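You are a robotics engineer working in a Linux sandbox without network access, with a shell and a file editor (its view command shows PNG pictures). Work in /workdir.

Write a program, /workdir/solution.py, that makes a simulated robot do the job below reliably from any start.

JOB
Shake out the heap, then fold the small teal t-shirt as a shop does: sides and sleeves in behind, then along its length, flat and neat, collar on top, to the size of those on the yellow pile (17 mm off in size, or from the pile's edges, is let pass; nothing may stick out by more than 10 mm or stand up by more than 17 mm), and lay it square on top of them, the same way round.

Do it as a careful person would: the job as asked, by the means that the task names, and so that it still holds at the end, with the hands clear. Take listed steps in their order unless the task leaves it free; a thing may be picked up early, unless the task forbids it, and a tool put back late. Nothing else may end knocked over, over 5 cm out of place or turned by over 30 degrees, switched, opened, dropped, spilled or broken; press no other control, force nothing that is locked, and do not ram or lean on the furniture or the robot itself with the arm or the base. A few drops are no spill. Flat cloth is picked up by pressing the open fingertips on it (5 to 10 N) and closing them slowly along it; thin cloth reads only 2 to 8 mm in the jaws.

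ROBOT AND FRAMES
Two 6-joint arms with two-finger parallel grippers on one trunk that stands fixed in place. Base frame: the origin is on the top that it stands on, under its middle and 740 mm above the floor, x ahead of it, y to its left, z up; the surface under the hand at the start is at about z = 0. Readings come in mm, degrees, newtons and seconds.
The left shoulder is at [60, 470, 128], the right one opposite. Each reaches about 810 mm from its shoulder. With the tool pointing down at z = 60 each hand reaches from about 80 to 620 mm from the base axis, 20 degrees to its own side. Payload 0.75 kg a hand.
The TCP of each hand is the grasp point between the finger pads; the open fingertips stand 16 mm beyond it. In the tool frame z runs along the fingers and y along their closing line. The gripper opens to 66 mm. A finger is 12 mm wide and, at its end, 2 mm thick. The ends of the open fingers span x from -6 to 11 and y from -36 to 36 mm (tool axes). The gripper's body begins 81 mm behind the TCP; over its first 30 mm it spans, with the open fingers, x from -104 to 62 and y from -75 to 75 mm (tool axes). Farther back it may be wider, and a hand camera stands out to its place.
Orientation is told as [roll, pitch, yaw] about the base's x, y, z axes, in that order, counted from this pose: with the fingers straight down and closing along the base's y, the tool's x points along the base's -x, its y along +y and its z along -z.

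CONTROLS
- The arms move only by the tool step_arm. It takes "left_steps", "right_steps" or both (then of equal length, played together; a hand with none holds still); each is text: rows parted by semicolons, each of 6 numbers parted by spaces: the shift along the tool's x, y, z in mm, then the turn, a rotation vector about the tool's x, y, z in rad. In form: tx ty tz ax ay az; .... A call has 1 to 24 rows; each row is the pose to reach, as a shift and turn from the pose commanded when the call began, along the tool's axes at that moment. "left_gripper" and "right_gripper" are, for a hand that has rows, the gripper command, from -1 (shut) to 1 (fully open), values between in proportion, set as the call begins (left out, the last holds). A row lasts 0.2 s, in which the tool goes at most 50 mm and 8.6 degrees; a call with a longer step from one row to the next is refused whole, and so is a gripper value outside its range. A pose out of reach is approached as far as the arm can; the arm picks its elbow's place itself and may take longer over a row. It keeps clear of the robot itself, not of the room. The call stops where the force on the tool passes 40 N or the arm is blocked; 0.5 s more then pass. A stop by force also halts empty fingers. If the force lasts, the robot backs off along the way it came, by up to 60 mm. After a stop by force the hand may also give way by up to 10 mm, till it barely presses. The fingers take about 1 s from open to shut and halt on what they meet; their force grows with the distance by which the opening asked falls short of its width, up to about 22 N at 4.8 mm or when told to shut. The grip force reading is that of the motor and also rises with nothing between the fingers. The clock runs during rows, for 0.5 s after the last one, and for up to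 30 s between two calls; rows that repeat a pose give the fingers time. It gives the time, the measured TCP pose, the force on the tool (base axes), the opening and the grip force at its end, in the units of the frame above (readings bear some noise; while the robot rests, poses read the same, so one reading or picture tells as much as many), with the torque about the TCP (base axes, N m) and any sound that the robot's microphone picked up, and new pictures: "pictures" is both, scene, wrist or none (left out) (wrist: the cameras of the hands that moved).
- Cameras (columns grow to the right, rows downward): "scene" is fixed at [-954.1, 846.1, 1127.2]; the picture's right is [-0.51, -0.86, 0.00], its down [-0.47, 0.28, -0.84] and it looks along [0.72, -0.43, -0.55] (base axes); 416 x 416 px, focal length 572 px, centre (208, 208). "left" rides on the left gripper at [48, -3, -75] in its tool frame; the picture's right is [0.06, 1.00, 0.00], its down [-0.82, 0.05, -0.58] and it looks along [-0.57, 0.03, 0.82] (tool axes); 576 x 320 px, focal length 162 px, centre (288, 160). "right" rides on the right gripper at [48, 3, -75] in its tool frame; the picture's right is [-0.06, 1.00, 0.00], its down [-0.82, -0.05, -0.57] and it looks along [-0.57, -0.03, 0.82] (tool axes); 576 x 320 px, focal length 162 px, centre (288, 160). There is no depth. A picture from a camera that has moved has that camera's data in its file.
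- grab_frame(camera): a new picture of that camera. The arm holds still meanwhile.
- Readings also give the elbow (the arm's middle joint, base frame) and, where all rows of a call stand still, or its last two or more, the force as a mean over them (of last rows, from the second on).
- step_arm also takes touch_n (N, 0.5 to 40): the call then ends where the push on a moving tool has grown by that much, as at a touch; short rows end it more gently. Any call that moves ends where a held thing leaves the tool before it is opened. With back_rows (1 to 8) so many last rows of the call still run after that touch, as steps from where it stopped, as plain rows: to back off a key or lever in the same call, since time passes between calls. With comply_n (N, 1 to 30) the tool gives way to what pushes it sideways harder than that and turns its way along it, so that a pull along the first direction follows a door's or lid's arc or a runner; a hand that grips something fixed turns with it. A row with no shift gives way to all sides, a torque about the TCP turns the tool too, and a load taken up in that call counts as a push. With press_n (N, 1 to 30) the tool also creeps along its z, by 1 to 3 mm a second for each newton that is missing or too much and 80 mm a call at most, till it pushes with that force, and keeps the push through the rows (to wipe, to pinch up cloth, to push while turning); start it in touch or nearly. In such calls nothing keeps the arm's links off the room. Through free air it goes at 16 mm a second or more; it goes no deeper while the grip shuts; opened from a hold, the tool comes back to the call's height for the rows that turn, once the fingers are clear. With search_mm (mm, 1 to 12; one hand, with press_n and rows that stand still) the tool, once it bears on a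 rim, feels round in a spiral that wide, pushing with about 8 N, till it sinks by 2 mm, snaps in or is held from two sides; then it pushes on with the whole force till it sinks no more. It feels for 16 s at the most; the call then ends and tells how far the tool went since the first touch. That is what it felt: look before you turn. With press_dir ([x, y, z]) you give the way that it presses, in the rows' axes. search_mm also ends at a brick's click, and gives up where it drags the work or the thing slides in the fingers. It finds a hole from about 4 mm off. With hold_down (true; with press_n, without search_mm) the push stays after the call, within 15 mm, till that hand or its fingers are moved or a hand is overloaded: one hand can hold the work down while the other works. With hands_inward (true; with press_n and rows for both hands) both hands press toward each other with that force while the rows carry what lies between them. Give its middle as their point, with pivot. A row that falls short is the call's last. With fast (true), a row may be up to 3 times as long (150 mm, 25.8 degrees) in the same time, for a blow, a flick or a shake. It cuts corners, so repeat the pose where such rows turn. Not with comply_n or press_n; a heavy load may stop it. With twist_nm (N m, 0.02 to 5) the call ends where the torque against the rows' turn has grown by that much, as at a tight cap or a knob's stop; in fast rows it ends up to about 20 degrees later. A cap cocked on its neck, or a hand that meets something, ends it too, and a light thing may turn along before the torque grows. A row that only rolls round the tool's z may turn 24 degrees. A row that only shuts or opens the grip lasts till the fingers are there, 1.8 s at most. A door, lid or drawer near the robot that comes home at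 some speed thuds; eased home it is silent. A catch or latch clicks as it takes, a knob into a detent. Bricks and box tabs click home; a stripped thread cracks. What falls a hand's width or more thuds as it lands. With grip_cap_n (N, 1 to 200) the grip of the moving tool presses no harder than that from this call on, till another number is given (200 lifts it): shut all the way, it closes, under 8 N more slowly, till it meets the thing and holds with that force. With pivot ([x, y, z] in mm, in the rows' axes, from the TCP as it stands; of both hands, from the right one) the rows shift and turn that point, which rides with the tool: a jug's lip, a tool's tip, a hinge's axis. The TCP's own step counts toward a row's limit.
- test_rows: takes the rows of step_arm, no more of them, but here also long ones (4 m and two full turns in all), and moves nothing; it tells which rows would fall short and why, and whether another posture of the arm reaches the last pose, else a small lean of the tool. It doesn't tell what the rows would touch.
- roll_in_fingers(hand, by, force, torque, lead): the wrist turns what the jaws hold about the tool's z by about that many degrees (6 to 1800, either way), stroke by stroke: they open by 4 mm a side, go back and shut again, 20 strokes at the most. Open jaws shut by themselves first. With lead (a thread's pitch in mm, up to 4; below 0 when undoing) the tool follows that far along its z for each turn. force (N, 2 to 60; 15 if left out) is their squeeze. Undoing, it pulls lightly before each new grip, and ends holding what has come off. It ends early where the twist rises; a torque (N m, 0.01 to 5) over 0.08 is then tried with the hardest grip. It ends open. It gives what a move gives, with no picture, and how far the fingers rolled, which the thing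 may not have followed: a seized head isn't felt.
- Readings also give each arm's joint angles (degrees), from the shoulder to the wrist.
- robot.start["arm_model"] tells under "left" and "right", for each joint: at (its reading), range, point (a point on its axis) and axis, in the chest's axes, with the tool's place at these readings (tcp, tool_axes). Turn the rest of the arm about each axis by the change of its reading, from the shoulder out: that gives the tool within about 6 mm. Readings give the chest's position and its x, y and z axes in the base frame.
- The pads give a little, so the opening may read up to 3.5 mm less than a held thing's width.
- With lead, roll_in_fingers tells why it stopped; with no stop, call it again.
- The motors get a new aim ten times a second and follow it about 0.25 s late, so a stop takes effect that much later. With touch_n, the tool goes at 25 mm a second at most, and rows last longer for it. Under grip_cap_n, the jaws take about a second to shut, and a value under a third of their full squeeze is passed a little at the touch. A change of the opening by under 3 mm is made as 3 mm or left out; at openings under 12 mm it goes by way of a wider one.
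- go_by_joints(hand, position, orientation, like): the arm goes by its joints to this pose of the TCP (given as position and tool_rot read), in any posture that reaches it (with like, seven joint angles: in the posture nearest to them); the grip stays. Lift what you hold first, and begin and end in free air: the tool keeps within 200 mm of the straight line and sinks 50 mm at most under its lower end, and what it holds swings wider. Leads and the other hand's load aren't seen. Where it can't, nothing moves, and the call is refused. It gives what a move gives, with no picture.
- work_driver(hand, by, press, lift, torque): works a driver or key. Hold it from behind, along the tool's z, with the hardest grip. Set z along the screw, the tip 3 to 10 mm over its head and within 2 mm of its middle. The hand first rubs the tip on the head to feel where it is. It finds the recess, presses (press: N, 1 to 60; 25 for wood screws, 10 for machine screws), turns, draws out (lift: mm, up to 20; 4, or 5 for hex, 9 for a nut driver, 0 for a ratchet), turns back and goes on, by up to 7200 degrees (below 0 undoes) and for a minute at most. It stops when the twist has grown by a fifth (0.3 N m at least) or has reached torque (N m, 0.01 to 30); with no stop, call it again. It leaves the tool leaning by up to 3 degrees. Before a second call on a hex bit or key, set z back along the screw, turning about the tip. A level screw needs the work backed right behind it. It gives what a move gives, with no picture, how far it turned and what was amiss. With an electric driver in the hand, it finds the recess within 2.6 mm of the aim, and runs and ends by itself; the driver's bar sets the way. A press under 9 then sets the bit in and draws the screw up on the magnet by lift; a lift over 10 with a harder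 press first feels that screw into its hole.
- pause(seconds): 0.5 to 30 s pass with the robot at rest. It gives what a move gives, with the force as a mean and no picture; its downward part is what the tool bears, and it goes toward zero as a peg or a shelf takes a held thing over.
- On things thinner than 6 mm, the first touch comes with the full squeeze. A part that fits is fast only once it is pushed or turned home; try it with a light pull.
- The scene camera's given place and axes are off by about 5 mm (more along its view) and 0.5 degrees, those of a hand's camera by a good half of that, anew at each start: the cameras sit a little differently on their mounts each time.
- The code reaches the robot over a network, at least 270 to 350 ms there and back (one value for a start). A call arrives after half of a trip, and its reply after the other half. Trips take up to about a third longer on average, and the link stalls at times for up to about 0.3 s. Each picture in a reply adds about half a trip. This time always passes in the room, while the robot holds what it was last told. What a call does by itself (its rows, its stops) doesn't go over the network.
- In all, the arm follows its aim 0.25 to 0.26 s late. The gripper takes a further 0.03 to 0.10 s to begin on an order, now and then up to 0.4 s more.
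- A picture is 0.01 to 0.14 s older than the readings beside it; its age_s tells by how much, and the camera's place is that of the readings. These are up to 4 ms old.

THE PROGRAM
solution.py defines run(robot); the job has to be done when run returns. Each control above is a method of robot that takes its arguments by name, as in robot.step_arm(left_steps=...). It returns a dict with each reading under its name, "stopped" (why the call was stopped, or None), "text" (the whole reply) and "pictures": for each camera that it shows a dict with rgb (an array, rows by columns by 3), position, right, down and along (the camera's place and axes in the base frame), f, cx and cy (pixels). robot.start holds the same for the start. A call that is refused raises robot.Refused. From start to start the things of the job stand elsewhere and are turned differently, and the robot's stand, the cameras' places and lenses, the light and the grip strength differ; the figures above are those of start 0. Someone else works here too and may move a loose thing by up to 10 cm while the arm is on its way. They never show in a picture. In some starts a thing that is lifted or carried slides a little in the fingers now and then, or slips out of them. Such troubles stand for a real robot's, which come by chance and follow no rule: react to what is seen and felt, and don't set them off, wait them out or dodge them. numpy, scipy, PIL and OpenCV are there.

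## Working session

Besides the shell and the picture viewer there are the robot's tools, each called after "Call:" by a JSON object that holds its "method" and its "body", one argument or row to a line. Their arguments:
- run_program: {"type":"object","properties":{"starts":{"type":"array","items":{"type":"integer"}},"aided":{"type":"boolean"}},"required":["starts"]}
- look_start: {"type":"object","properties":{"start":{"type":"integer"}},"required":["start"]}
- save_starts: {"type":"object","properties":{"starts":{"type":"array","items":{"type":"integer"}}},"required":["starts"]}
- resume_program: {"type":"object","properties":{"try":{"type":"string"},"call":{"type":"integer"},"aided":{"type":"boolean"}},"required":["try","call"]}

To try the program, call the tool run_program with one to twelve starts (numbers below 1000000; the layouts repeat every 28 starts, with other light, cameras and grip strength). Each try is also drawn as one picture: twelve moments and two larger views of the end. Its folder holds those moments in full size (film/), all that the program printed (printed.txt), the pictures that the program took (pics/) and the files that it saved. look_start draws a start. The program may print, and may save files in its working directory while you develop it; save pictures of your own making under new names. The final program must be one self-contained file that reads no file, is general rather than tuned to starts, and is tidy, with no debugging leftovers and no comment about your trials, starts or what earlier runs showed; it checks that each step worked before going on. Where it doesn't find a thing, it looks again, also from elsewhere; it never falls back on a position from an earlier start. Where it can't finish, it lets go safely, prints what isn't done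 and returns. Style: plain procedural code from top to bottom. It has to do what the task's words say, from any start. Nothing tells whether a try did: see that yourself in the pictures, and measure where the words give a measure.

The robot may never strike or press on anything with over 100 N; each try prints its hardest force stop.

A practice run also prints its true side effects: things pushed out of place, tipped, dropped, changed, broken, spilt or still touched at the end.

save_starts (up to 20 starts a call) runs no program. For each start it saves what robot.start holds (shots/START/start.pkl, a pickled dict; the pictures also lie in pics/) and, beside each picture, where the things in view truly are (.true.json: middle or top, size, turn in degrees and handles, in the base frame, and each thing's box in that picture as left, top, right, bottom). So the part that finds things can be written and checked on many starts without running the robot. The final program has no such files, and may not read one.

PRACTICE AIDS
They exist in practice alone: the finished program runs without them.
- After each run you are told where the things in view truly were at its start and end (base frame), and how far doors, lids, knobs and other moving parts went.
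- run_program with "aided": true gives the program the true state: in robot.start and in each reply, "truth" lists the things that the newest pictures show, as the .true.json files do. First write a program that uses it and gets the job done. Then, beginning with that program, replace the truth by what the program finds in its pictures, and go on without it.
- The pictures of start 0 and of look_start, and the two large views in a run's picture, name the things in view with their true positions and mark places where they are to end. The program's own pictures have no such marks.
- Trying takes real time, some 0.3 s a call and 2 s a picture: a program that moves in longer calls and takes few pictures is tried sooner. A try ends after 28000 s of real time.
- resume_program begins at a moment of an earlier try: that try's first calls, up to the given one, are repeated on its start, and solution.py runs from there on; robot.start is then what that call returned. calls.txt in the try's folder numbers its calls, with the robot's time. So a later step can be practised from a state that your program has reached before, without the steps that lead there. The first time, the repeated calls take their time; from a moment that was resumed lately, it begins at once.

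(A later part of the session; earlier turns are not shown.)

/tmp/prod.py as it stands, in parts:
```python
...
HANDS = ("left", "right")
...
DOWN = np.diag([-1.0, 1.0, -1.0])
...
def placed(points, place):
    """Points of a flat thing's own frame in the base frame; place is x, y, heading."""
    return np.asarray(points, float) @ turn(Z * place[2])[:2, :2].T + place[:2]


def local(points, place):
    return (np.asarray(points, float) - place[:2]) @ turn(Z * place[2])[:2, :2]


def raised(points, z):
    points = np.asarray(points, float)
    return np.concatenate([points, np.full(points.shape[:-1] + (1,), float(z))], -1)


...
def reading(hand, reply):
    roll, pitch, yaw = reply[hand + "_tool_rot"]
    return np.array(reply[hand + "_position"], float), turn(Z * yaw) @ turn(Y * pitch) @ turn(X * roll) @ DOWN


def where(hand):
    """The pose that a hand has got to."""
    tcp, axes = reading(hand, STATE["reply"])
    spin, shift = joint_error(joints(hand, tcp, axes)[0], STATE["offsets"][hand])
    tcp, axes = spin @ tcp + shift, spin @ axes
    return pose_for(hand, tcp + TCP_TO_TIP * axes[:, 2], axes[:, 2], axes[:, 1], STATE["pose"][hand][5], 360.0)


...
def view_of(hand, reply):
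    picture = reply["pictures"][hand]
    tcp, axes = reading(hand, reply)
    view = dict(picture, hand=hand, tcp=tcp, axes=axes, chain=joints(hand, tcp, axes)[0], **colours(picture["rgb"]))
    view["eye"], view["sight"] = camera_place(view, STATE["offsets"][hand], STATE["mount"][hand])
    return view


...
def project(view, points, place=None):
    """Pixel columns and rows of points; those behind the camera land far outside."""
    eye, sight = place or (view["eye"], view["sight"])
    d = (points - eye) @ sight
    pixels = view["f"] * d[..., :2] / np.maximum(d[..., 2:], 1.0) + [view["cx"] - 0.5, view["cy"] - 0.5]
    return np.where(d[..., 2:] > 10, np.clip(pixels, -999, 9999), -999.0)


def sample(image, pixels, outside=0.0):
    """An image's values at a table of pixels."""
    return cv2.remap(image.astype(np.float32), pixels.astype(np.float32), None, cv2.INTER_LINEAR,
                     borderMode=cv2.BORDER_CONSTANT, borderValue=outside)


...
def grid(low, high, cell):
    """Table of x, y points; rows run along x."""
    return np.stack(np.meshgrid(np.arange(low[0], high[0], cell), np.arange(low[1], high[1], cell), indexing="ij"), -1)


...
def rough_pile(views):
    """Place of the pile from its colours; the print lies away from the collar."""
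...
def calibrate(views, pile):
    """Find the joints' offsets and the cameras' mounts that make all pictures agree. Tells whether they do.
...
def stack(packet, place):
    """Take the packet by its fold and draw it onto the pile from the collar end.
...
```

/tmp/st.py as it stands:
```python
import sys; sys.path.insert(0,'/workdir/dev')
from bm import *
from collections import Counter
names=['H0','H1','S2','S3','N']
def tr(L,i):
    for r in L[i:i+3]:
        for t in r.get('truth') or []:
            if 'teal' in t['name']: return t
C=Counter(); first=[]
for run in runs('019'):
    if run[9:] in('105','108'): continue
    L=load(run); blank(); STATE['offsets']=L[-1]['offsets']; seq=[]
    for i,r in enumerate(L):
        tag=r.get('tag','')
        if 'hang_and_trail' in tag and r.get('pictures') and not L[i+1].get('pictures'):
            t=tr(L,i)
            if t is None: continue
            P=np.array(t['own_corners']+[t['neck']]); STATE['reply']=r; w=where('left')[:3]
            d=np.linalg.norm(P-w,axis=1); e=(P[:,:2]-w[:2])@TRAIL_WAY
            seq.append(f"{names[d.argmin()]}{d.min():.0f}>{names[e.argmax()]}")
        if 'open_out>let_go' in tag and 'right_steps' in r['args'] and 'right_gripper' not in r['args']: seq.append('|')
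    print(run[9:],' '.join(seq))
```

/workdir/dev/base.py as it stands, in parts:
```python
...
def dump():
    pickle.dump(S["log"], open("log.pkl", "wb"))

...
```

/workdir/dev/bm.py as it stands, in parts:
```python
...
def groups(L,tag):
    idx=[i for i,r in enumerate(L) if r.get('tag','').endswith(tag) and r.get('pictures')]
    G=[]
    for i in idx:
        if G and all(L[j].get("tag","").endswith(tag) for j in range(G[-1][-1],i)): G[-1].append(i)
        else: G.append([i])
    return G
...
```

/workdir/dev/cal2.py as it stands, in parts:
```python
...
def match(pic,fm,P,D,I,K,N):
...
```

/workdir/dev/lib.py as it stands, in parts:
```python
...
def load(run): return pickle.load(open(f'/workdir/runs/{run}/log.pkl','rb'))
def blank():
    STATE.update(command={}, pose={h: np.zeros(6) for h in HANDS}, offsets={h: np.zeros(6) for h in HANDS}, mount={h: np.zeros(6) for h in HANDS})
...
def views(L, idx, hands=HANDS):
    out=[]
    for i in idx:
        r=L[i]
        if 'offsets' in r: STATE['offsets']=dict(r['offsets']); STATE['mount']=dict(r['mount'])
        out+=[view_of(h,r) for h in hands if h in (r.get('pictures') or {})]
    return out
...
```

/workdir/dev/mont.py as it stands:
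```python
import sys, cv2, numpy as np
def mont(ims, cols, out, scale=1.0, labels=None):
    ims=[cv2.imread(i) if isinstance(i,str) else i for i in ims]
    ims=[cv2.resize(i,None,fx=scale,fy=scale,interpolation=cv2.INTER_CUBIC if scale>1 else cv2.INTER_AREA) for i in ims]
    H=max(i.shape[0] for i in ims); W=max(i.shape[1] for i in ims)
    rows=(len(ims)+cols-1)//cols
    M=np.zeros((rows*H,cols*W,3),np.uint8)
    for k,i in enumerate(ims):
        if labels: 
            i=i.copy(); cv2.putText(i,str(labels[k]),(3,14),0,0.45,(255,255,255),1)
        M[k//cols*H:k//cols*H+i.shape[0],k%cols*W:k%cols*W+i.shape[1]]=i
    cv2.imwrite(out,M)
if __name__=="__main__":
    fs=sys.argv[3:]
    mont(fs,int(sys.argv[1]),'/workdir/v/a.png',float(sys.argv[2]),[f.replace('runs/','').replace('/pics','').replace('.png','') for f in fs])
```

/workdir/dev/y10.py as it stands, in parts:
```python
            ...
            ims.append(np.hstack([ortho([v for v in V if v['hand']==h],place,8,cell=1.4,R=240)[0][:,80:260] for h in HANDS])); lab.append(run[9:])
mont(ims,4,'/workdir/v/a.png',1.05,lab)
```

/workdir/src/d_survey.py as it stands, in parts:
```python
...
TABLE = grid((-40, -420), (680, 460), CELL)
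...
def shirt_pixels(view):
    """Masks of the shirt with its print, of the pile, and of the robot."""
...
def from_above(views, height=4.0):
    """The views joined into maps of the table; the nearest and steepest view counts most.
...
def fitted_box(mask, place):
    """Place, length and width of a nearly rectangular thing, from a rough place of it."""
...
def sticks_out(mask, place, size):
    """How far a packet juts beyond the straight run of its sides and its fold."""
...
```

Call:
{"method": "run_program", "body": {
  "starts": [172,173,174,175,176,177,178,179,180,181],
  "aided": false
}}

```text
start 172: the program ran to its end; ended at 1779 s after 767 calls; force stops 1, the hardest at 42 N; side effects: none; picture: runs/038_start172/film.png
truly, at the start (base frame, mm): small teal t-shirt middle [220.0, 182.0, 37.0], its own corners (two of the hem, then the upper outer ends) [[213.0, 249.0, 1.0], [222.0, 191.0, 2.0], [113.0, 148.0, 1.0], [294.0, 237.0, 1.0]], the middle of its top edge [197.0, 139.0, 7.0], 18% lying open; washing basket middle [327.0, 503.0, 45.0], turned -173.0 degrees; folded yellow t-shirt middle [180.0, -235.0, 39.0], turned -95.0 degrees; folded yellow t-shirt middle [179.0, -236.0, 18.0], turned -98.0 degrees; right ironing board middle [178.0, -231.0, 4.0], turned -97.0 degrees
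truly, at the end (base frame, mm): small teal t-shirt middle [209.0, -216.0, 62.0], its own corners (two of the hem, then the upper outer ends) [[279.0, -217.0, 64.0], [291.0, -257.0, 58.0], [241.0, -175.0, 63.0], [186.0, -230.0, 54.0]], the middle of its top edge [334.0, -223.0, 51.0], 29% lying open; washing basket middle [327.0, 503.0, 45.0], turned -173.0 degrees; folded yellow t-shirt middle [217.0, -220.0, 39.0], turned -96.0 degrees; folded yellow t-shirt middle [215.0, -219.0, 18.0], turned -99.0 degrees; right ironing board middle [214.0, -206.0, 4.0], turned -99.0 degrees
Beginning again, since the cloth slipped from a hand.
Beginning again, since the shirt is not folded neatly to the pile's size.
The shirt is folded and lies on the pile, within 11 mm of its edges.

start 173: the program ran to its end; ended at 696 s after 302 calls; force stops 0; side effects: none; picture: runs/038_start173/film.png
truly, at the start (base frame, mm): small teal t-shirt middle [190.0, 148.0, 37.0], its own corners (two of the hem, then the upper outer ends) [[197.0, 81.0, 1.0], [188.0, 139.0, 2.0], [297.0, 182.0, 1.0], [116.0, 93.0, 1.0]], the middle of its top edge [213.0, 191.0, 7.0], 18% lying open; washing basket middle [344.0, 456.0, 45.0], turned 180.0 degrees; folded yellow t-shirt middle [169.0, -223.0, 39.0], turned -99.0 degrees; folded yellow t-shirt middle [168.0, -225.0, 18.0], turned -101.0 degrees; right ironing board middle [167.0, -219.0, 4.0], turned -100.0 degrees
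truly, at the end (base frame, mm): small teal t-shirt middle [153.0, -210.0, 63.0], its own corners (two of the hem, then the upper outer ends) [[204.0, -228.0, 65.0], [222.0, -268.0, 60.0], [149.0, -274.0, 59.0], [123.0, -152.0, 64.0]], the middle of its top edge [273.0, -234.0, 51.0], 30% lying open; washing basket middle [344.0, 456.0, 45.0], turned 180.0 degrees; folded yellow t-shirt middle [166.0, -215.0, 39.0], turned -102.0 degrees; folded yellow t-shirt middle [169.0, -216.0, 18.0], turned -104.0 degrees; right ironing board middle [172.0, -212.0, 4.0], turned -102.0 degrees
The shirt is folded and lies on the pile, within 4 mm of its edges.

start 174: the program ran to its end; ended at 1402 s after 608 calls; force stops 0; side effects: none; picture: runs/038_start174/film.png
truly, at the start (base frame, mm): small teal t-shirt middle [220.0, 182.0, 37.0], its own corners (two of the hem, then the upper outer ends) [[213.0, 249.0, 1.0], [222.0, 191.0, 2.0], [113.0, 148.0, 1.0], [294.0, 237.0, 1.0]], the middle of its top edge [197.0, 139.0, 7.0], 18% lying open; folded yellow t-shirt middle [173.0, -224.0, 39.0], turned -109.0 degrees; folded yellow t-shirt middle [172.0, -218.0, 18.0], turned -111.0 degrees; right ironing board middle [172.0, -220.0, 4.0], turned -110.0 degrees; washing basket middle [405.0, 506.0, 45.0], turned -165.0 degrees
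truly, at the end (base frame, mm): small teal t-shirt middle [167.0, -226.0, 62.0], its own corners (two of the hem, then the upper outer ends) [[236.0, -251.0, 55.0], [238.0, -286.0, 65.0], [144.0, -316.0, 57.0], [157.0, -223.0, 54.0]], the middle of its top edge [272.0, -271.0, 51.0], 29% lying open; washing basket middle [405.0, 506.0, 45.0], turned -165.0 degrees; folded yellow t-shirt middle [177.0, -223.0, 39.0], turned -109.0 degrees; folded yellow t-shirt middle [177.0, -218.0, 18.0], turned -111.0 degrees; right ironing board middle [177.0, -220.0, 4.0], turned -110.0 degrees
Beginning again, since the folded shirt does not lie square on the pile.
The shirt is folded and lies on the pile, within 7 mm of its edges.

start 175: the program ran to its end; ended at 454 s after 196 calls; force stops 0; side effects: none; picture: runs/038_start175/film.png
truly, at the start (base frame, mm): small teal t-shirt middle [220.0, 182.0, 37.0], its own corners (two of the hem, then the upper outer ends) [[213.0, 249.0, 1.0], [222.0, 191.0, 2.0], [113.0, 148.0, 1.0], [294.0, 237.0, 1.0]], the middle of its top edge [197.0, 139.0, 7.0], 18% lying open; washing basket middle [349.0, 539.0, 45.0], turned 179.0 degrees; folded yellow t-shirt middle [151.0, -231.0, 39.0], turned -84.0 degrees; folded yellow t-shirt middle [151.0, -225.0, 18.0], turned -87.0 degrees; right ironing board middle [147.0, -228.0, 4.0], turned -85.0 degrees
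truly, at the end (base frame, mm): small teal t-shirt middle [134.0, -235.0, 64.0], its own corners (two of the hem, then the upper outer ends) [[215.0, -209.0, 63.0], [226.0, -237.0, 69.0], [147.0, -291.0, 59.0], [91.0, -247.0, 57.0]], the middle of its top edge [249.0, -216.0, 55.0], 26% lying open; washing basket middle [349.0, 539.0, 45.0], turned 179.0 degrees; folded yellow t-shirt middle [150.0, -231.0, 39.0], turned -84.0 degrees; folded yellow t-shirt middle [151.0, -225.0, 18.0], turned -87.0 degrees; right ironing board middle [147.0, -228.0, 4.0], turned -85.0 degrees
The shirt is folded and lies on the pile, within 8 mm of its edges.

start 176: the program ran to its end; ended at 524 s after 225 calls; force stops 1, the hardest at 40 N; side effects: none; picture: runs/038_start176/film.png
truly, at the start (base frame, mm): small teal t-shirt middle [140.0, 148.0, 37.0], its own corners (two of the hem, then the upper outer ends) [[147.0, 81.0, 1.0], [138.0, 139.0, 2.0], [247.0, 182.0, 1.0], [66.0, 93.0, 1.0]], the middle of its top edge [163.0, 191.0, 7.0], 18% lying open; washing basket middle [325.0, 495.0, 45.0], turned 179.0 degrees; folded yellow t-shirt middle [151.0, -251.0, 39.0], turned -109.0 degrees; folded yellow t-shirt middle [149.0, -245.0, 18.0], turned -112.0 degrees; right ironing board middle [150.0, -247.0, 4.0], turned -110.0 degrees
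truly, at the end (base frame, mm): small teal t-shirt middle [137.0, -247.0, 64.0], its own corners (two of the hem, then the upper outer ends) [[213.0, -266.0, 65.0], [212.0, -289.0, 65.0], [160.0, -223.0, 71.0], [119.0, -237.0, 54.0]], the middle of its top edge [251.0, -277.0, 51.0], 29% lying open; washing basket middle [325.0, 495.0, 45.0], turned 179.0 degrees; folded yellow t-shirt middle [151.0, -251.0, 39.0], turned -109.0 degrees; folded yellow t-shirt middle [149.0, -245.0, 18.0], turned -112.0 degrees; right ironing board middle [150.0, -247.0, 4.0], turned -110.0 degrees
The shirt is folded and lies on the pile, within 3 mm of its edges.

start 177: the program ran to its end; ended at 1497 s after 656 calls; force stops 2, the hardest at 40 N; side effects: none; picture: runs/038_start177/film.png
truly, at the start (base frame, mm): small teal t-shirt middle [140.0, 148.0, 37.0], its own corners (two of the hem, then the upper outer ends) [[147.0, 81.0, 1.0], [138.0, 139.0, 2.0], [247.0, 182.0, 1.0], [66.0, 93.0, 1.0]], the middle of its top edge [163.0, 191.0, 7.0], 18% lying open; folded yellow t-shirt middle [128.0, -250.0, 39.0], turned -99.0 degrees; folded yellow t-shirt middle [126.0, -251.0, 18.0], turned -102.0 degrees; right ironing board middle [126.0, -246.0, 4.0], turned -100.0 degrees
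truly, at the end (base frame, mm): small teal t-shirt middle [124.0, -251.0, 63.0], its own corners (two of the hem, then the upper outer ends) [[193.0, -253.0, 58.0], [191.0, -273.0, 59.0], [183.0, -218.0, 70.0], [183.0, -256.0, 61.0]], the middle of its top edge [233.0, -273.0, 52.0], 28% lying open; folded yellow t-shirt middle [128.0, -250.0, 39.0], turned -99.0 degrees; folded yellow t-shirt middle [126.0, -251.0, 18.0], turned -102.0 degrees; right ironing board middle [126.0, -246.0, 4.0], turned -100.0 degrees
Beginning again, since the packet is not of the pile's size.
Taking a new hold, since the cloth slipped from a hand.
Beginning again, since the packet is not of the pile's size.
The shirt is folded and lies on the pile, within 11 mm of its edges.

start 178: the program ran to its end; ended at 430 s after 185 calls; force stops 0; side effects: none; picture: runs/038_start178/film.png
truly, at the start (base frame, mm): small teal t-shirt middle [170.0, 132.0, 37.0], its own corners (two of the hem, then the upper outer ends) [[163.0, 199.0, 1.0], [172.0, 141.0, 2.0], [63.0, 98.0, 1.0], [244.0, 187.0, 1.0]], the middle of its top edge [147.0, 89.0, 7.0], 18% lying open; washing basket middle [363.0, 459.0, 45.0], turned -166.0 degrees; folded yellow t-shirt middle [130.0, -244.0, 39.0], turned -95.0 degrees; folded yellow t-shirt middle [129.0, -245.0, 18.0], turned -97.0 degrees; right ironing board middle [128.0, -241.0, 4.0], turned -96.0 degrees
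truly, at the end (base frame, mm): small teal t-shirt middle [106.0, -241.0, 64.0], its own corners (two of the hem, then the upper outer ends) [[180.0, -235.0, 53.0], [183.0, -279.0, 60.0], [105.0, -278.0, 57.0], [80.0, -207.0, 63.0]], the middle of its top edge [236.0, -238.0, 54.0], 30% lying open; washing basket middle [363.0, 459.0, 45.0], turned -166.0 degrees; folded yellow t-shirt middle [130.0, -244.0, 39.0], turned -95.0 degrees; folded yellow t-shirt middle [128.0, -245.0, 18.0], turned -97.0 degrees; right ironing board middle [128.0, -241.0, 4.0], turned -96.0 degrees
The shirt is folded and lies on the pile, within 7 mm of its edges.

start 179: the program ran to its end; ended at 608 s after 261 calls; force stops 0; side effects: none; picture: runs/038_start179/film.png
truly, at the start (base frame, mm): small teal t-shirt middle [170.0, 132.0, 37.0], its own corners (two of the hem, then the upper outer ends) [[163.0, 199.0, 1.0], [172.0, 141.0, 2.0], [63.0, 98.0, 1.0], [244.0, 187.0, 1.0]], the middle of its top edge [147.0, 89.0, 7.0], 18% lying open; washing basket middle [340.0, 458.0, 45.0], turned 158.0 degrees; folded yellow t-shirt middle [152.0, -234.0, 39.0], turned -103.0 degrees; folded yellow t-shirt middle [150.0, -233.0, 18.0], turned -105.0 degrees; right ironing board middle [150.0, -230.0, 4.0], turned -104.0 degrees
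truly, at the end (base frame, mm): small teal t-shirt middle [130.0, -236.0, 63.0], its own corners (two of the hem, then the upper outer ends) [[197.0, -245.0, 61.0], [197.0, -262.0, 63.0], [134.0, -286.0, 58.0], [119.0, -189.0, 59.0]], the middle of its top edge [245.0, -277.0, 51.0], 29% lying open; washing basket middle [340.0, 458.0, 45.0], turned 158.0 degrees; folded yellow t-shirt middle [152.0, -234.0, 39.0], turned -103.0 degrees; folded yellow t-shirt middle [150.0, -233.0, 18.0], turned -105.0 degrees; right ironing board middle [150.0, -230.0, 4.0], turned -104.0 degrees
Taking a new hold, since the fingers caught no cloth.
The shirt is folded and lies on the pile, within 6 mm of its edges.

start 180: the program ran to its end; ended at 2004 s after 901 calls; force stops 3, the hardest at 41 N; side effects: none; picture: runs/038_start180/film.png
truly, at the start (base frame, mm): small teal t-shirt middle [190.0, 198.0, 37.0], its own corners (two of the hem, then the upper outer ends) [[197.0, 131.0, 1.0], [188.0, 189.0, 2.0], [297.0, 232.0, 1.0], [116.0, 143.0, 1.0]], the middle of its top edge [213.0, 241.0, 7.0], 18% lying open; washing basket middle [328.0, 516.0, 45.0], turned 170.0 degrees; folded yellow t-shirt middle [189.0, -228.0, 39.0], turned -106.0 degrees; folded yellow t-shirt middle [187.0, -225.0, 18.0], turned -108.0 degrees; right ironing board middle [187.0, -225.0, 4.0], turned -107.0 degrees
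truly, at the end (base frame, mm): small teal t-shirt middle [168.0, -221.0, 63.0], its own corners (two of the hem, then the upper outer ends) [[235.0, -227.0, 54.0], [254.0, -273.0, 64.0], [125.0, -190.0, 54.0], [220.0, -242.0, 63.0]], the middle of its top edge [287.0, -268.0, 50.0], 30% lying open; washing basket middle [328.0, 516.0, 45.0], turned 170.0 degrees; folded yellow t-shirt middle [178.0, -224.0, 39.0], turned -104.0 degrees; folded yellow t-shirt middle [184.0, -224.0, 18.0], turned -108.0 degrees; right ironing board middle [187.0, -225.0, 4.0], turned -107.0 degrees
Beginning again, since the cloth slipped from a hand.
Taking a new hold, since the fingers caught no cloth.
Beginning again, since the folded shirt does not lie square on the pile.
Beginning again, since the packet is not of the pile's size.
The shirt is folded and lies on the pile, within 6 mm of its edges.

start 181: the program ran to its end; ended at 413 s after 182 calls; force stops 0; side effects: none; picture: runs/038_start181/film.png
truly, at the start (base frame, mm): small teal t-shirt middle [190.0, 198.0, 37.0], its own corners (two of the hem, then the upper outer ends) [[197.0, 131.0, 1.0], [188.0, 189.0, 2.0], [297.0, 232.0, 1.0], [116.0, 143.0, 1.0]], the middle of its top edge [213.0, 241.0, 7.0], 18% lying open; washing basket middle [380.0, 491.0, 45.0], turned -179.0 degrees; folded yellow t-shirt middle [184.0, -202.0, 39.0], turned -93.0 degrees; folded yellow t-shirt middle [182.0, -202.0, 18.0], turned -96.0 degrees; right ironing board middle [181.0, -199.0, 4.0], turned -95.0 degrees
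truly, at the end (base frame, mm): small teal t-shirt middle [167.0, -201.0, 63.0], its own corners (two of the hem, then the upper outer ends) [[229.0, -192.0, 65.0], [236.0, -206.0, 62.0], [209.0, -207.0, 65.0], [137.0, -165.0, 65.0]], the middle of its top edge [296.0, -207.0, 51.0], 29% lying open; washing basket middle [380.0, 491.0, 45.0], turned -179.0 degrees; folded yellow t-shirt middle [183.0, -202.0, 39.0], turned -93.0 degrees; folded yellow t-shirt middle [182.0, -202.0, 18.0], turned -96.0 degrees; right ironing board middle [181.0, -199.0, 4.0], turned -95.0 degrees
The shirt is folded and lies on the pile, within 6 mm of its edges.
```

```bash
cd /workdir; ls runs/038_start172 runs/038_start172/film; ls runs/038_start172/pics | tail -6; tail -4 runs/038_start172/calls.txt | cut -c1-300; cat runs/038_start172/pics/$(ls runs/038_start172/pics | grep json | tail -1)
```

```text
runs/038_start172:
calls.txt
film
film.png
pics
printed.txt
solution.py

runs/038_start172/film:
00_0s.png
01_58s.png
02_116s.png
03_164s.png
04_269s.png
05_417s.png
06_642s.png
07_835s.png
08_1029s.png
09_1206s.png
10_1486s.png
11_1779s.png
785_right.json
785_right.png
827_right.json
827_right.png
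828_right.json
828_right.png
764 1773.4 s step_arm
765 1774.7 s step_arm
766 1776.3 s step_arm
767 1778.4 s step_arm
{"position": [189.4, -229.3, 362.7], "right": [0.0388, 0.9975, -0.0582], "down": [0.812, 0.0025, 0.5836], "along": [0.5823, -0.0699, -0.8099], "f": 162.0, "cx": 288.0, "cy": 160.0, "age_s": 0.084}
```

View /workdir/runs/038_start172/film.png

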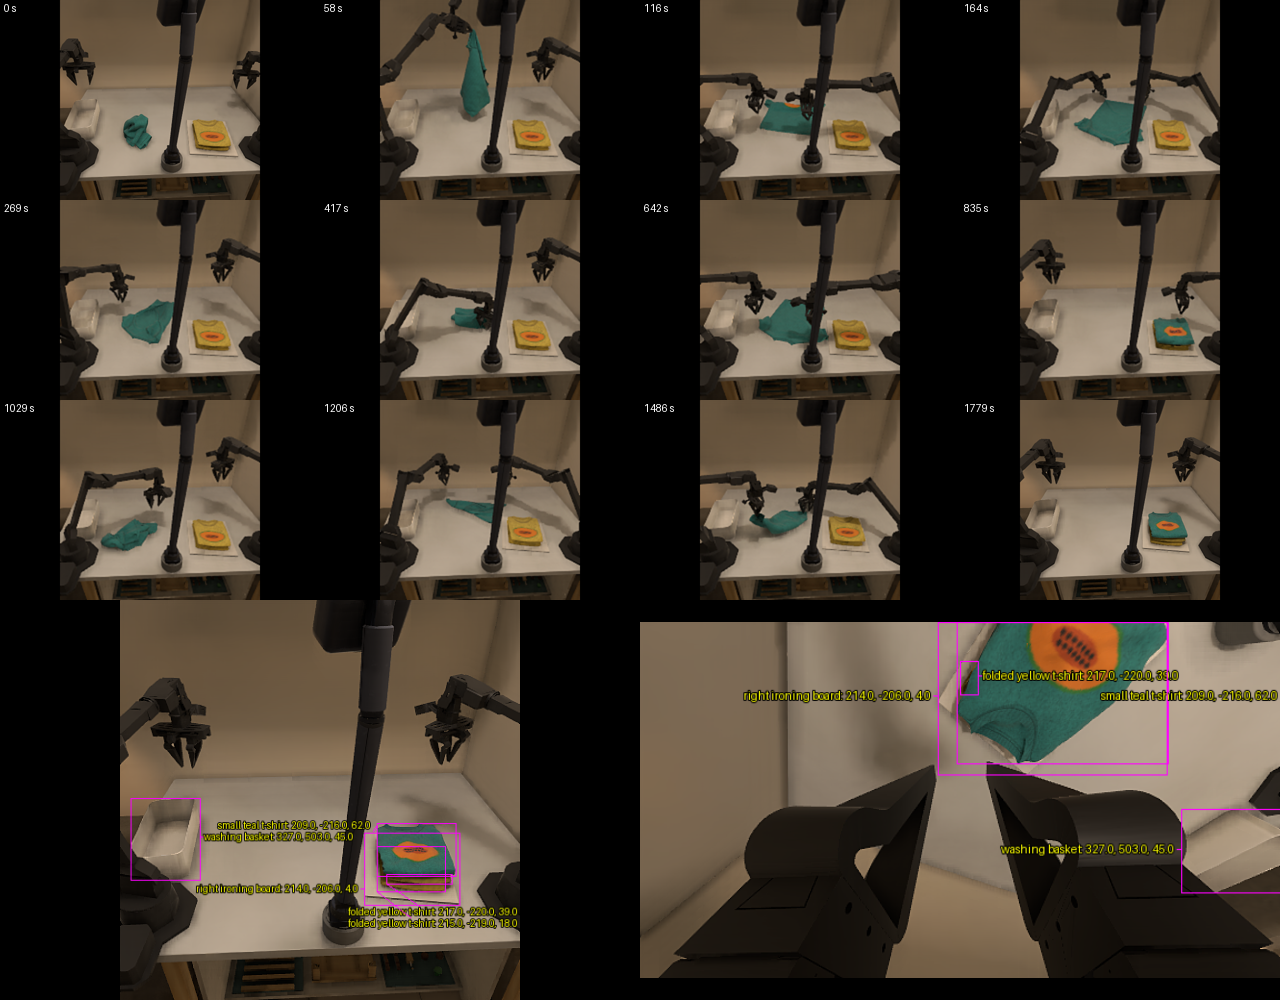

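```bash
cd /workdir/dev; cat > y12.py <<'E'
import cv2, numpy as np, glob, os, json
rows=[]
for s in range(172,182):
    d=f'/workdir/runs/038_start{s}'
    P=sorted(glob.glob(d+'/pics/*_right.png'),key=lambda p:int(os.path.basename(p).split('_')[0]))[-2:]
    t=[]
    for p in P:
        im=cv2.imread(p); f=im.astype(np.float32); m=((f[...,1]-f[...,2])/(f[...,1]+f[...,2]+20)>0.08).astype(np.uint8)
        m=cv2.morphologyEx(m,cv2.MORPH_OPEN,np.ones((5,5))); r,k=np.nonzero(m)
        cy,cx=(r.min()+r.max())/2,(k.min()+k.max())/2; R=max(np.ptp(r),np.ptp(k))*0.62; h=150
        g=np.clip(f*170/np.percentile(f,85),0,255).astype(np.uint8)
        t.append(cv2.warpAffine(g,np.float32([[h/R,0,h-h/R*cx],[0,h/R,h-h/R*cy]]),(300,300),flags=cv2.INTER_CUBIC))
    im=cv2.imread(sorted(glob.glob(d+'/film/*.png'))[-1]); f=im.astype(np.float32); m=((f[...,1]-f[...,2])/(f[...,1]+f[...,2]+20)>0.08).astype(np.uint8)
    m[int(im.shape[0]*.83):]=0; m=cv2.morphologyEx(m,cv2.MORPH_OPEN,np.ones((5,5))); r,k=np.nonzero(m); cy,cx=np.median(r)+8,np.median(k); R=im.shape[0]*0.15; h=150
    t.append(cv2.warpAffine(np.clip(f*1.5,0,255).astype(np.uint8),np.float32([[h/R,0,h-h/R*cx],[0,h/R,h-h/R*cy]]),(300,300),flags=cv2.INTER_CUBIC))
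    cv2.putText(t[0],str(s),(5,20),0,0.7,(0,0,255),2); rows.append(np.hstack(t))
cv2.imwrite('/workdir/v/a.png',np.hstack([np.vstack(rows[:5]),np.vstack(rows[5:])]))
E
python y12.py
python - <<'E'
import numpy as np
D={172:((209,-216),(334,-223),(217,-220),-96),173:((153,-210),(273,-234),(166,-215),-102),174:((167,-226),(272,-271),(177,-223),-109),175:((134,-235),(249,-216),(150,-231),-84),176:((137,-247),(251,-277),(151,-251),-109),177:((124,-251),(233,-273),(128,-250),-99),178:((106,-241),(236,-238),(130,-244),-95),179:((130,-236),(245,-277),(152,-234),-103),180:((168,-221),(287,-268),(178,-224),-104),181:((167,-201),(296,-207),(183,-202),-93)}
for s,(m,n,y,a) in D.items():
    a=np.radians(a+90); R=np.array([[np.cos(a),np.sin(a)],[-np.sin(a),np.cos(a)]])
    print(s,'middle',(R@(np.array(m)-y)).round(),'neck',(R@(np.array(n)-y)).round())
E
```

```text
172 middle [-8.  3.] neck [117.   9.]
173 middle [-14.   2.] neck [109.   4.]
174 middle [-8. -6.] neck [105. -14.]
175 middle [-16.  -2.] neck [100.   5.]
176 middle [-15.  -1.] neck [103.   8.]
177 middle [-4. -2.] neck [107.  -6.]
178 middle [-24.   1.] neck [105.  15.]
179 middle [-21.  -7.] neck [100. -21.]
180 middle [-10.   0.] neck [116. -16.]
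181 middle [-16.   0.] neck [113.   1.]
```

View /workdir/v/a.png

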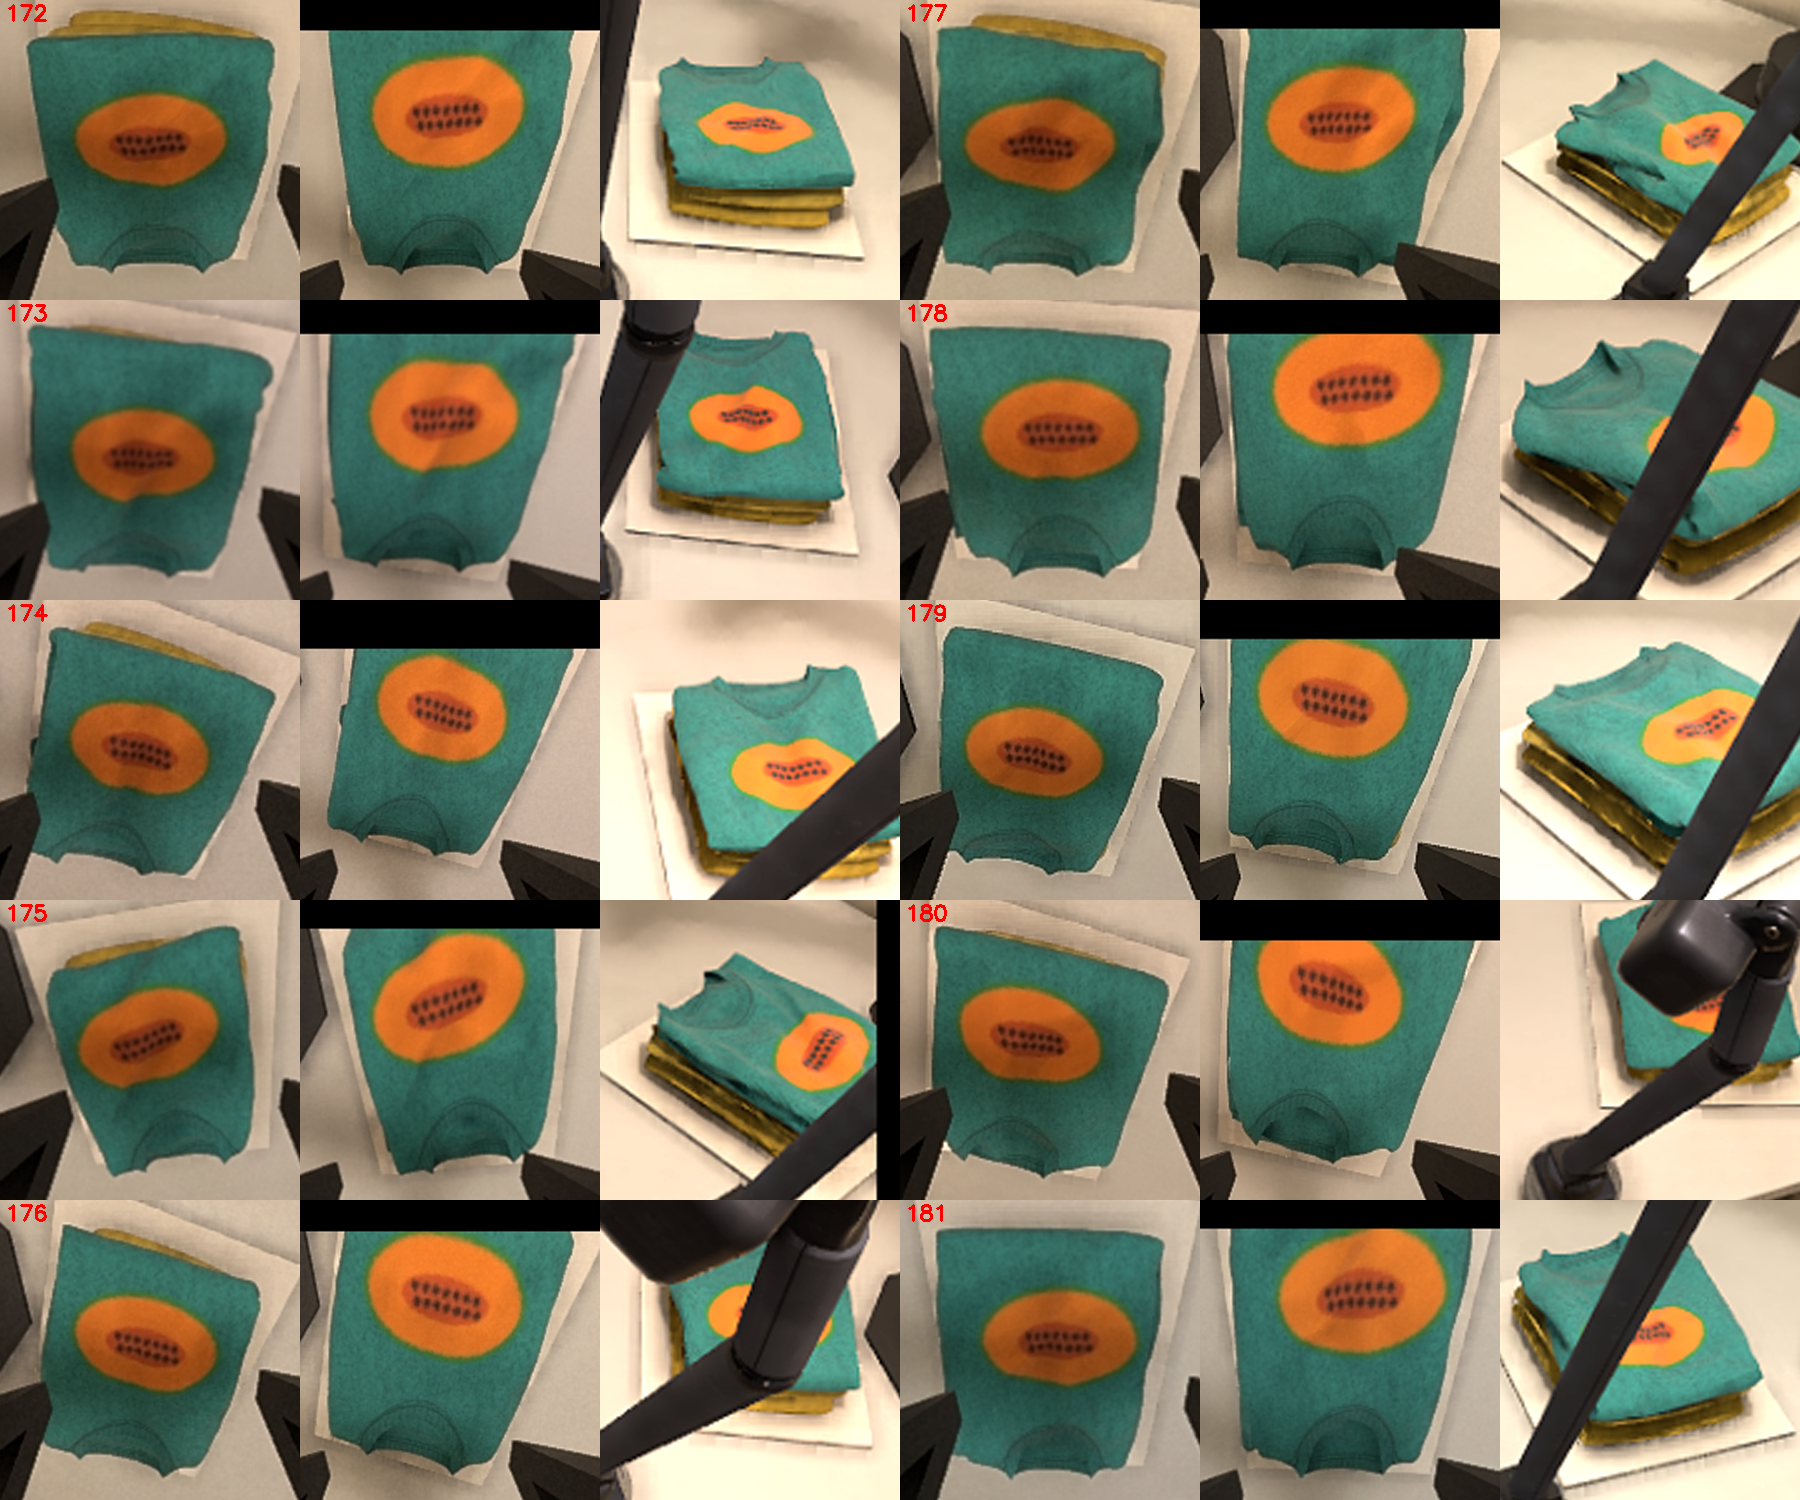

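```bash
cd /workdir; ls runs/038_start178/pics | head -32 | tr '\n' ' '; python -c "
from PIL import Image; print(Image.open('runs/038_start178/film/'+sorted(__import__('os').listdir('runs/038_start178/film'))[-1]).size)"; for d in runs/035_start* runs/034_start* runs/036_start*; do [ -f $d/trace.txt ] && echo $d $(grep -c "^laid" $d/trace.txt) $(grep "^      T" $d/trace.txt | tail -1 | sed 's/.*neck/neck/'); done; cat dev/lib.py | head -60; cd dev; python - <<'E'
from pk import *
for run in ['037_start160','037_start163','037_start170']:
    L=load(run); r=[x for x in L[1:] if x.get('pictures')][0]
    for h in HANDS:
        p=r['pictures'][h]; tcp,ax=reading(h,r)
        print(h,(ax.T@(p['position']-tcp)).round(1),[(ax.T@np.array(p[k])).round(3).tolist() for k in('right','down','along')],p['f'])
L=load('035_start148'); print([t for t in L[-1].get('truth') or [] ] or [x['truth'] for x in L if x.get('truth')][-1])
E
```

```text
000_left.json 000_left.png 000_right.json 000_right.png 000_scene.json 000_scene.png 001_left.json 001_left.png 001_right.json 001_right.png 002_left.json 002_left.png 002_right.json 002_right.png 004_left.json 004_left.png 004_right.json 004_right.png 005_left.json 005_left.png 005_right.json 005_right.png 007_left.json 007_left.png 007_right.json 007_right.png 008_left.json 008_left.png 008_right.json 008_right.png 012_left.json 012_left.png (640, 400)
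runs/035_start148 1 neck [255.0, -298.0, 52.0] top 81.0 open 0.3
runs/035_start149 0 neck [254.0, 178.0, 2.0] top 182.0 open 0.3
runs/035_start150 1 neck [228.0, -257.0, 52.0] top 86.0 open 0.3
runs/035_start151 0 neck [250.0, -256.0, 54.0] top 91.0 open 0.3
runs/035_start152 1 neck [339.0, 96.0, 10.0] top 88.0 open 0.2
runs/035_start153 1 neck [281.0, -197.0, 51.0] top 84.0 open 0.3
runs/035_start154 1 neck [266.0, -181.0, 51.0] top 85.0 open 0.3
runs/035_start155 0 neck [173.0, 135.0, 2.0] top 32.0 open 0.9
runs/035_start156 1 neck [232.0, -230.0, 46.0] top 86.0 open 0.3
runs/035_start157 0 neck [240.0, -289.0, 52.0] top 82.0 open 0.3
runs/035_start158 1 neck [273.0, -243.0, 52.0] top 88.0 open 0.3
runs/035_start159 1 neck [492.0, -130.0, 21.0] top 32.0 open 0.5
runs/034_start137 1 neck [267.0, -240.0, 63.0] top 90.0 open 0.3
runs/036_start137 1 neck [283.0, -232.0, 53.0] top 81.0 open 0.3
import sys, glob, pickle, time, numpy as np, cv2
sys.path.insert(0,'/workdir/dev')
from mont import mont
np.set_printoptions(suppress=True,linewidth=170,precision=1)
for _f in sorted(glob.glob('/workdir/src/[a-y]_*.py')): exec(compile(open(_f).read(),_f,'exec'))
say=lambda *a:None
def load(run): return pickle.load(open(f'/workdir/runs/{run}/log.pkl','rb'))
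def blank():
    STATE.update(command={}, pose={h: np.zeros(6) for h in HANDS}, offsets={h: np.zeros(6) for h in HANDS}, mount={h: np.zeros(6) for h in HANDS})
def things(L):
    d={}
    for r in L:
        for t in r.get('truth',[]): d[t['name']+(str(int(t['centre'][2])//28) if 'yellow' in t['name'] else '')]=t
    return d
def bgr(v): return np.ascontiguousarray(v['rgb'][...,::-1])
def views(L, idx, hands=HANDS):
    out=[]
    for i in idx:
        r=L[i]
        if 'offsets' in r: STATE['offsets']=dict(r['offsets']); STATE['mount']=dict(r['mount'])
        out+=[view_of(h,r) for h in hands if h in (r.get('pictures') or {})]
    return out
def mosaic(V, z=4, lo=(-60,-400), hi=(700,480), cell=1.5, each=False):
    P=grid(lo,hi,cell); X3=raised(P,z); acc=0; W=0; outs=[]
    for v in V:
        px=project(v,X3); im=np.stack([sample(v['rgb'][...,k],px) for k in(2,1,0)],-1)
        d=X3-v['eye']; dist=np.linalg.norm(d,axis=-1)
        w=(sample(~grown(v['dark'],9),px)>.99)*((-d[...,2]/dist)**2/dist*300)**8
        acc=acc+im*w[...,None]; W=W+w; outs.append(im)
    def fin(im):
        im=np.ascontiguousarray(np.clip(im*1.4,0,255).astype(np.uint8)[::-1,::-1])
        for gx in range(0,701,100):
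            for gy in range(-400,501,100):
                cv2.circle(im,(int((P[0,-1,1]-gy)/cell),int((P[-1,0,0]-gx)/cell)),1 if gx or gy else 3,(0,0,255),-1)
        return im
    if each: return [fin(o) for o in outs]
    return fin(acc/(W[...,None]+1e-20))
left [ 48.8  -2.4 -74.9] [[0.059, 0.998, 0.0], [-0.817, 0.048, -0.574], [-0.573, 0.034, 0.819]] 162.0
right [ 46.9   2.3 -74.7] [[-0.06, 0.998, -0.002], [-0.817, -0.05, -0.575], [-0.574, -0.033, 0.818]] 162.0
left [ 47.1  -1.9 -75.3] [[0.059, 0.998, -0.0], [-0.818, 0.048, -0.574], [-0.573, 0.034, 0.819]] 162.0
right [ 47.7   1.8 -74.8] [[-0.06, 0.998, -0.001], [-0.816, -0.05, -0.575], [-0.574, -0.034, 0.818]] 162.0
left [ 46.4  -1.8 -74.9] [[0.058, 0.998, 0.001], [-0.817, 0.048, -0.574], [-0.574, 0.033, 0.819]] 162.0
right [ 48.6   2.1 -74.6] [[-0.062, 0.998, 0.0], [-0.817, -0.051, -0.574], [-0.573, -0.036, 0.819]] 162.0
[{'name': 'small teal t-shirt', 'centre': [139.0, -249.0, 62.0], 'corners': [[203.0, -372.0, 61.0], [275.0, -188.0, 49.0], [80.0, -125.0, 59.0], [11.0, -298.0, 72.0]], 'top_z': 81.0, 'own_corners': [[187.0, -271.0, 55.0], [209.0, -300.0, 59.0], [134.0, -234.0, 55.0], [178.0, -223.0, 59.0]], 'lies_open': 0.31, 'neck': [255.0, -298.0, 52.0]}, {'name': 'washing basket', 'centre': [325.0, 495.0, 45.0], 'size': [300.0, 146.0, 90.0], 'yaw': 179.0, 'tilt': 0, 'foot_top_z': [0.0, 90.0]}, {'name': 'folded yellow t-shirt', 'centre': [151.0, -250.0, 39.0], 'size': [189.0, 229.0, 21.0], 'yaw': -109.0, 'tilt': 0, 'foot_top_z': [29.0, 50.0]}, {'name': 'folded yellow t-shirt', 'centre': [149.0, -245.0, 18.0], 'size': [189.0, 229.0, 21.0], 'yaw': -111.0, 'tilt': 0, 'foot_top_z': [6.0, 30.0]}, {'name': 'right ironing board', 'centre': [150.0, -247.0, 4.0], 'size': [240.0, 280.0, 8.0], 'yaw': -110.0, 'tilt': 0, 'foot_top_z':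 [0.0, 8.0]}]
```

```bash
cd /workdir/dev; cat > y13.py <<'E'
from pk import *
import json, os
from scipy.spatial.transform import Rotation as Rot
from scipy.ndimage import gaussian_filter, median_filter
M={'left':(np.array([47.5,-2.1,-75]),np.array([[0.059,0.998,0],[-0.817,0.048,-0.574],[-0.573,0.034,0.819]]).T),
   'right':(np.array([47.7,2.1,-74.7]),np.array([[-0.061,0.998,-0.001],[-0.817,-0.05,-0.575],[-0.574,-0.034,0.818]]).T)}
def pview(p):
    h=os.path.basename(p).split('_')[1][:-4]; j=json.load(open(p[:-3]+'json')); j={k:np.array(v) if isinstance(v,list) else v for k,v in j.items()}
    j['rgb']=cv2.imread(p)[...,::-1].copy(); S=np.stack([j['right'],j['down'],j['along']],1)
    R=Rot.from_matrix(S@M[h][1].T); ax=R.as_matrix(); tcp=j['position']-ax@M[h][0]
    return view_of(h,{'pictures':{h:j},h+'_position':tcp,h+'_tool_rot':Rot.from_matrix(ax@DOWN).as_euler('xyz',degrees=True)})
def pics(s): return sorted(glob.glob(f'/workdir/runs/038_start{s}/pics/*t.png'),key=lambda p:(int(os.path.basename(p).split('_')[0]),p))
def heights(V,pile):
    P=placed(grid((-130,-110),(131,111),1.5),pile); zs=np.arange(45,115,1.0); C=[]
    G=[np.log(cv2.GaussianBlur(v['rgb'].astype(np.float32),(0,0),0.6)+8) for v in V]; G=[g-cv2.GaussianBlur(g,(0,0),4) for g in G]
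    for z in zs:
        a,b=(np.stack([sample(g[...,k],project(v,raised(P,z))) for k in range(3)],-1) for v,g in zip(V,G))
        f=lambda x:gaussian_filter(x.sum(-1),4)
        C.append(f(a*b)/np.sqrt(f(a*a)*f(b*b)+1e-12))
    C=np.array(C); H=zs[C.argmax(0)]; Q=C.max(0)
    on=np.all([np.array([sample(shirt_pixels(v)[0],project(v,np.dstack([P,H])))])[0]>.5 for v in V],0)
    return np.where(on&(Q>0.6),H,np.nan)
def show(H):
    im=cv2.applyColorMap(np.clip((np.nan_to_num(H,nan=0)-55)/45*255,0,255).astype(np.uint8),cv2.COLORMAP_JET); im[np.isnan(H)]=0
    return cv2.resize(im[::-1,::-1],None,fx=1.7,fy=1.7,interpolation=0)
def stats(H): return np.nanpercentile(H,[50,90,98,99.5]).round(), round(float(np.mean(~np.isnan(H))),2)
if __name__=='__main__':
    import re
    ims=[];lab=[]
    for run,top in (('035_start148',81),('035_start150',86),('035_start153',84),('035_start154',85),('035_start156',86),('035_start158',88),('034_start137',90),('036_start137',81)):
        try:
            L=load(run); blank(); T=open(f'../runs/{run}/trace.txt').read().split('\n'); n=0
            for l in T:
                m=re.match(r'\[(\d+)\]',l)
                if m: n=int(m.group(1))
                if l.startswith('piled'): pile=np.array(eval(re.findall(r'\[[^\]]*\]',l)[0]))
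            g=groups(L,'pile_views')[-1][:2]
            tt=[t['top_z'] for t in L[g[-1]].get('truth') or [] if 'teal' in t['name']]
            H=heights(views(L,g),pile); print(run,'true',tt,*stats(H)); ims.append(show(H)); lab.append(run[9:]+str(tt))
        except Exception as e: print(run,e)
    out={}
    for s in range(172,182):
        blank(); F=pics(s); V=[pview(p) for p in F[2:14]]; right=[v for v in V if v['hand']=='right']
        ok=calibrate(V,rough_pile(right)); V=[pview(p) for p in F[-2:]]
        sh=from_above(V,69)['footprint']; c=TABLE[sh].mean(0)
        Y_={172:(217,-220,-96),173:(166,-215,-102),174:(177,-223,-109),175:(150,-231,-84),176:(151,-251,-109),177:(128,-250,-99),178:(130,-244,-95),179:(152,-234,-103),180:(178,-224,-104),181:(183,-202,-93)}[s]
        pile=np.array(Y_,float)+[0,0,90]; laid,size=fitted_box(sh,pile)
        e=np.percentile(local(TABLE[sh],pile),[0.1,99.9],axis=0)
        H=heights(V,pile); print(s,ok,'size',(e[1]-e[0]).round(),'box',size.round(),'edges vs true pile',(e-[[-114.5,-94.5],[114.5,94.5]]).T.ravel().round(),'ang',round(laid[2]-pile[2],1),'jut',round(sticks_out(sh,laid,size)),'heights',*stats(H)); ims.append(show(H)); lab.append(str(s))
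        out[s]=(V,pile)
    pickle.dump(out,open('/tmp/ends.pkl','wb'))
    mont(ims,6,'/workdir/v/a.png',1.0,lab)
E
time python y13.py
```

```text
035_start148 list index out of range
035_start150 list index out of range
035_start153 list index out of range
035_start154 list index out of range
035_start156 list index out of range
035_start158 list index out of range
034_start137 list index out of range
036_start137 true [81.0] [75. 81. 84. 85.] 0.44
172 True size [219. 192.] box [216. 191.] edges vs true pile [12.  2.  6.  9.] ang 1.1 jut 5 heights [ 75.  82.  84. 111.] 0.58
173 True size [226. 191.] box [213. 189.] edges vs true pile [-4. -7.  2.  4.] ang 2.8 jut 3 heights [ 75.  83.  87. 102.] 0.53
174 True size [222. 198.] box [210. 193.] edges vs true pile [ 5. -3. -8.  1.] ang -0.7 jut 3 heights [ 74.  81. 103. 114.] 0.51
175 True size [222. 175.] box [218. 175.] edges vs true pile [ -5. -12.   7.  -6.] ang 0.2 jut 3 heights [77. 83. 88. 88.] 0.53
176 True size [220. 188.] box [217. 188.] edges vs true pile [ 2. -7.  3.  2.] ang 0.3 jut 4 heights [ 78.  84. 108. 114.] 0.49
177 True size [218. 187.] box [210. 184.] edges vs true pile [  0. -11.  -2.  -3.] ang -1.6 jut 5 heights [76. 83. 88. 90.] 0.52
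178 True size [226. 196.] box [223. 195.] edges vs true pile [-14. -18.   0.   8.] ang 0.9 jut 2 heights [ 78.  86.  88. 103.] 0.48
179 True size [221. 190.] box [219. 186.] edges vs true pile [ -6. -14.  -2.  -1.] ang -2.3 jut 3 heights [ 76.  81. 102. 114.] 0.49
180 True size [218. 195.] box [214. 194.] edges vs true pile [ 3. -8. -3.  2.] ang -1.5 jut 2 heights [ 73.  81. 100. 114.] 0.55
181 True size [228. 192.] box [225. 186.] edges vs true pile [-12. -13.  -6.  -3.] ang -3.1 jut 2 heights [73. 83. 87. 92.] 0.5
real	0m41.736s
user	0m55.777s
sys	0m0.458s
```

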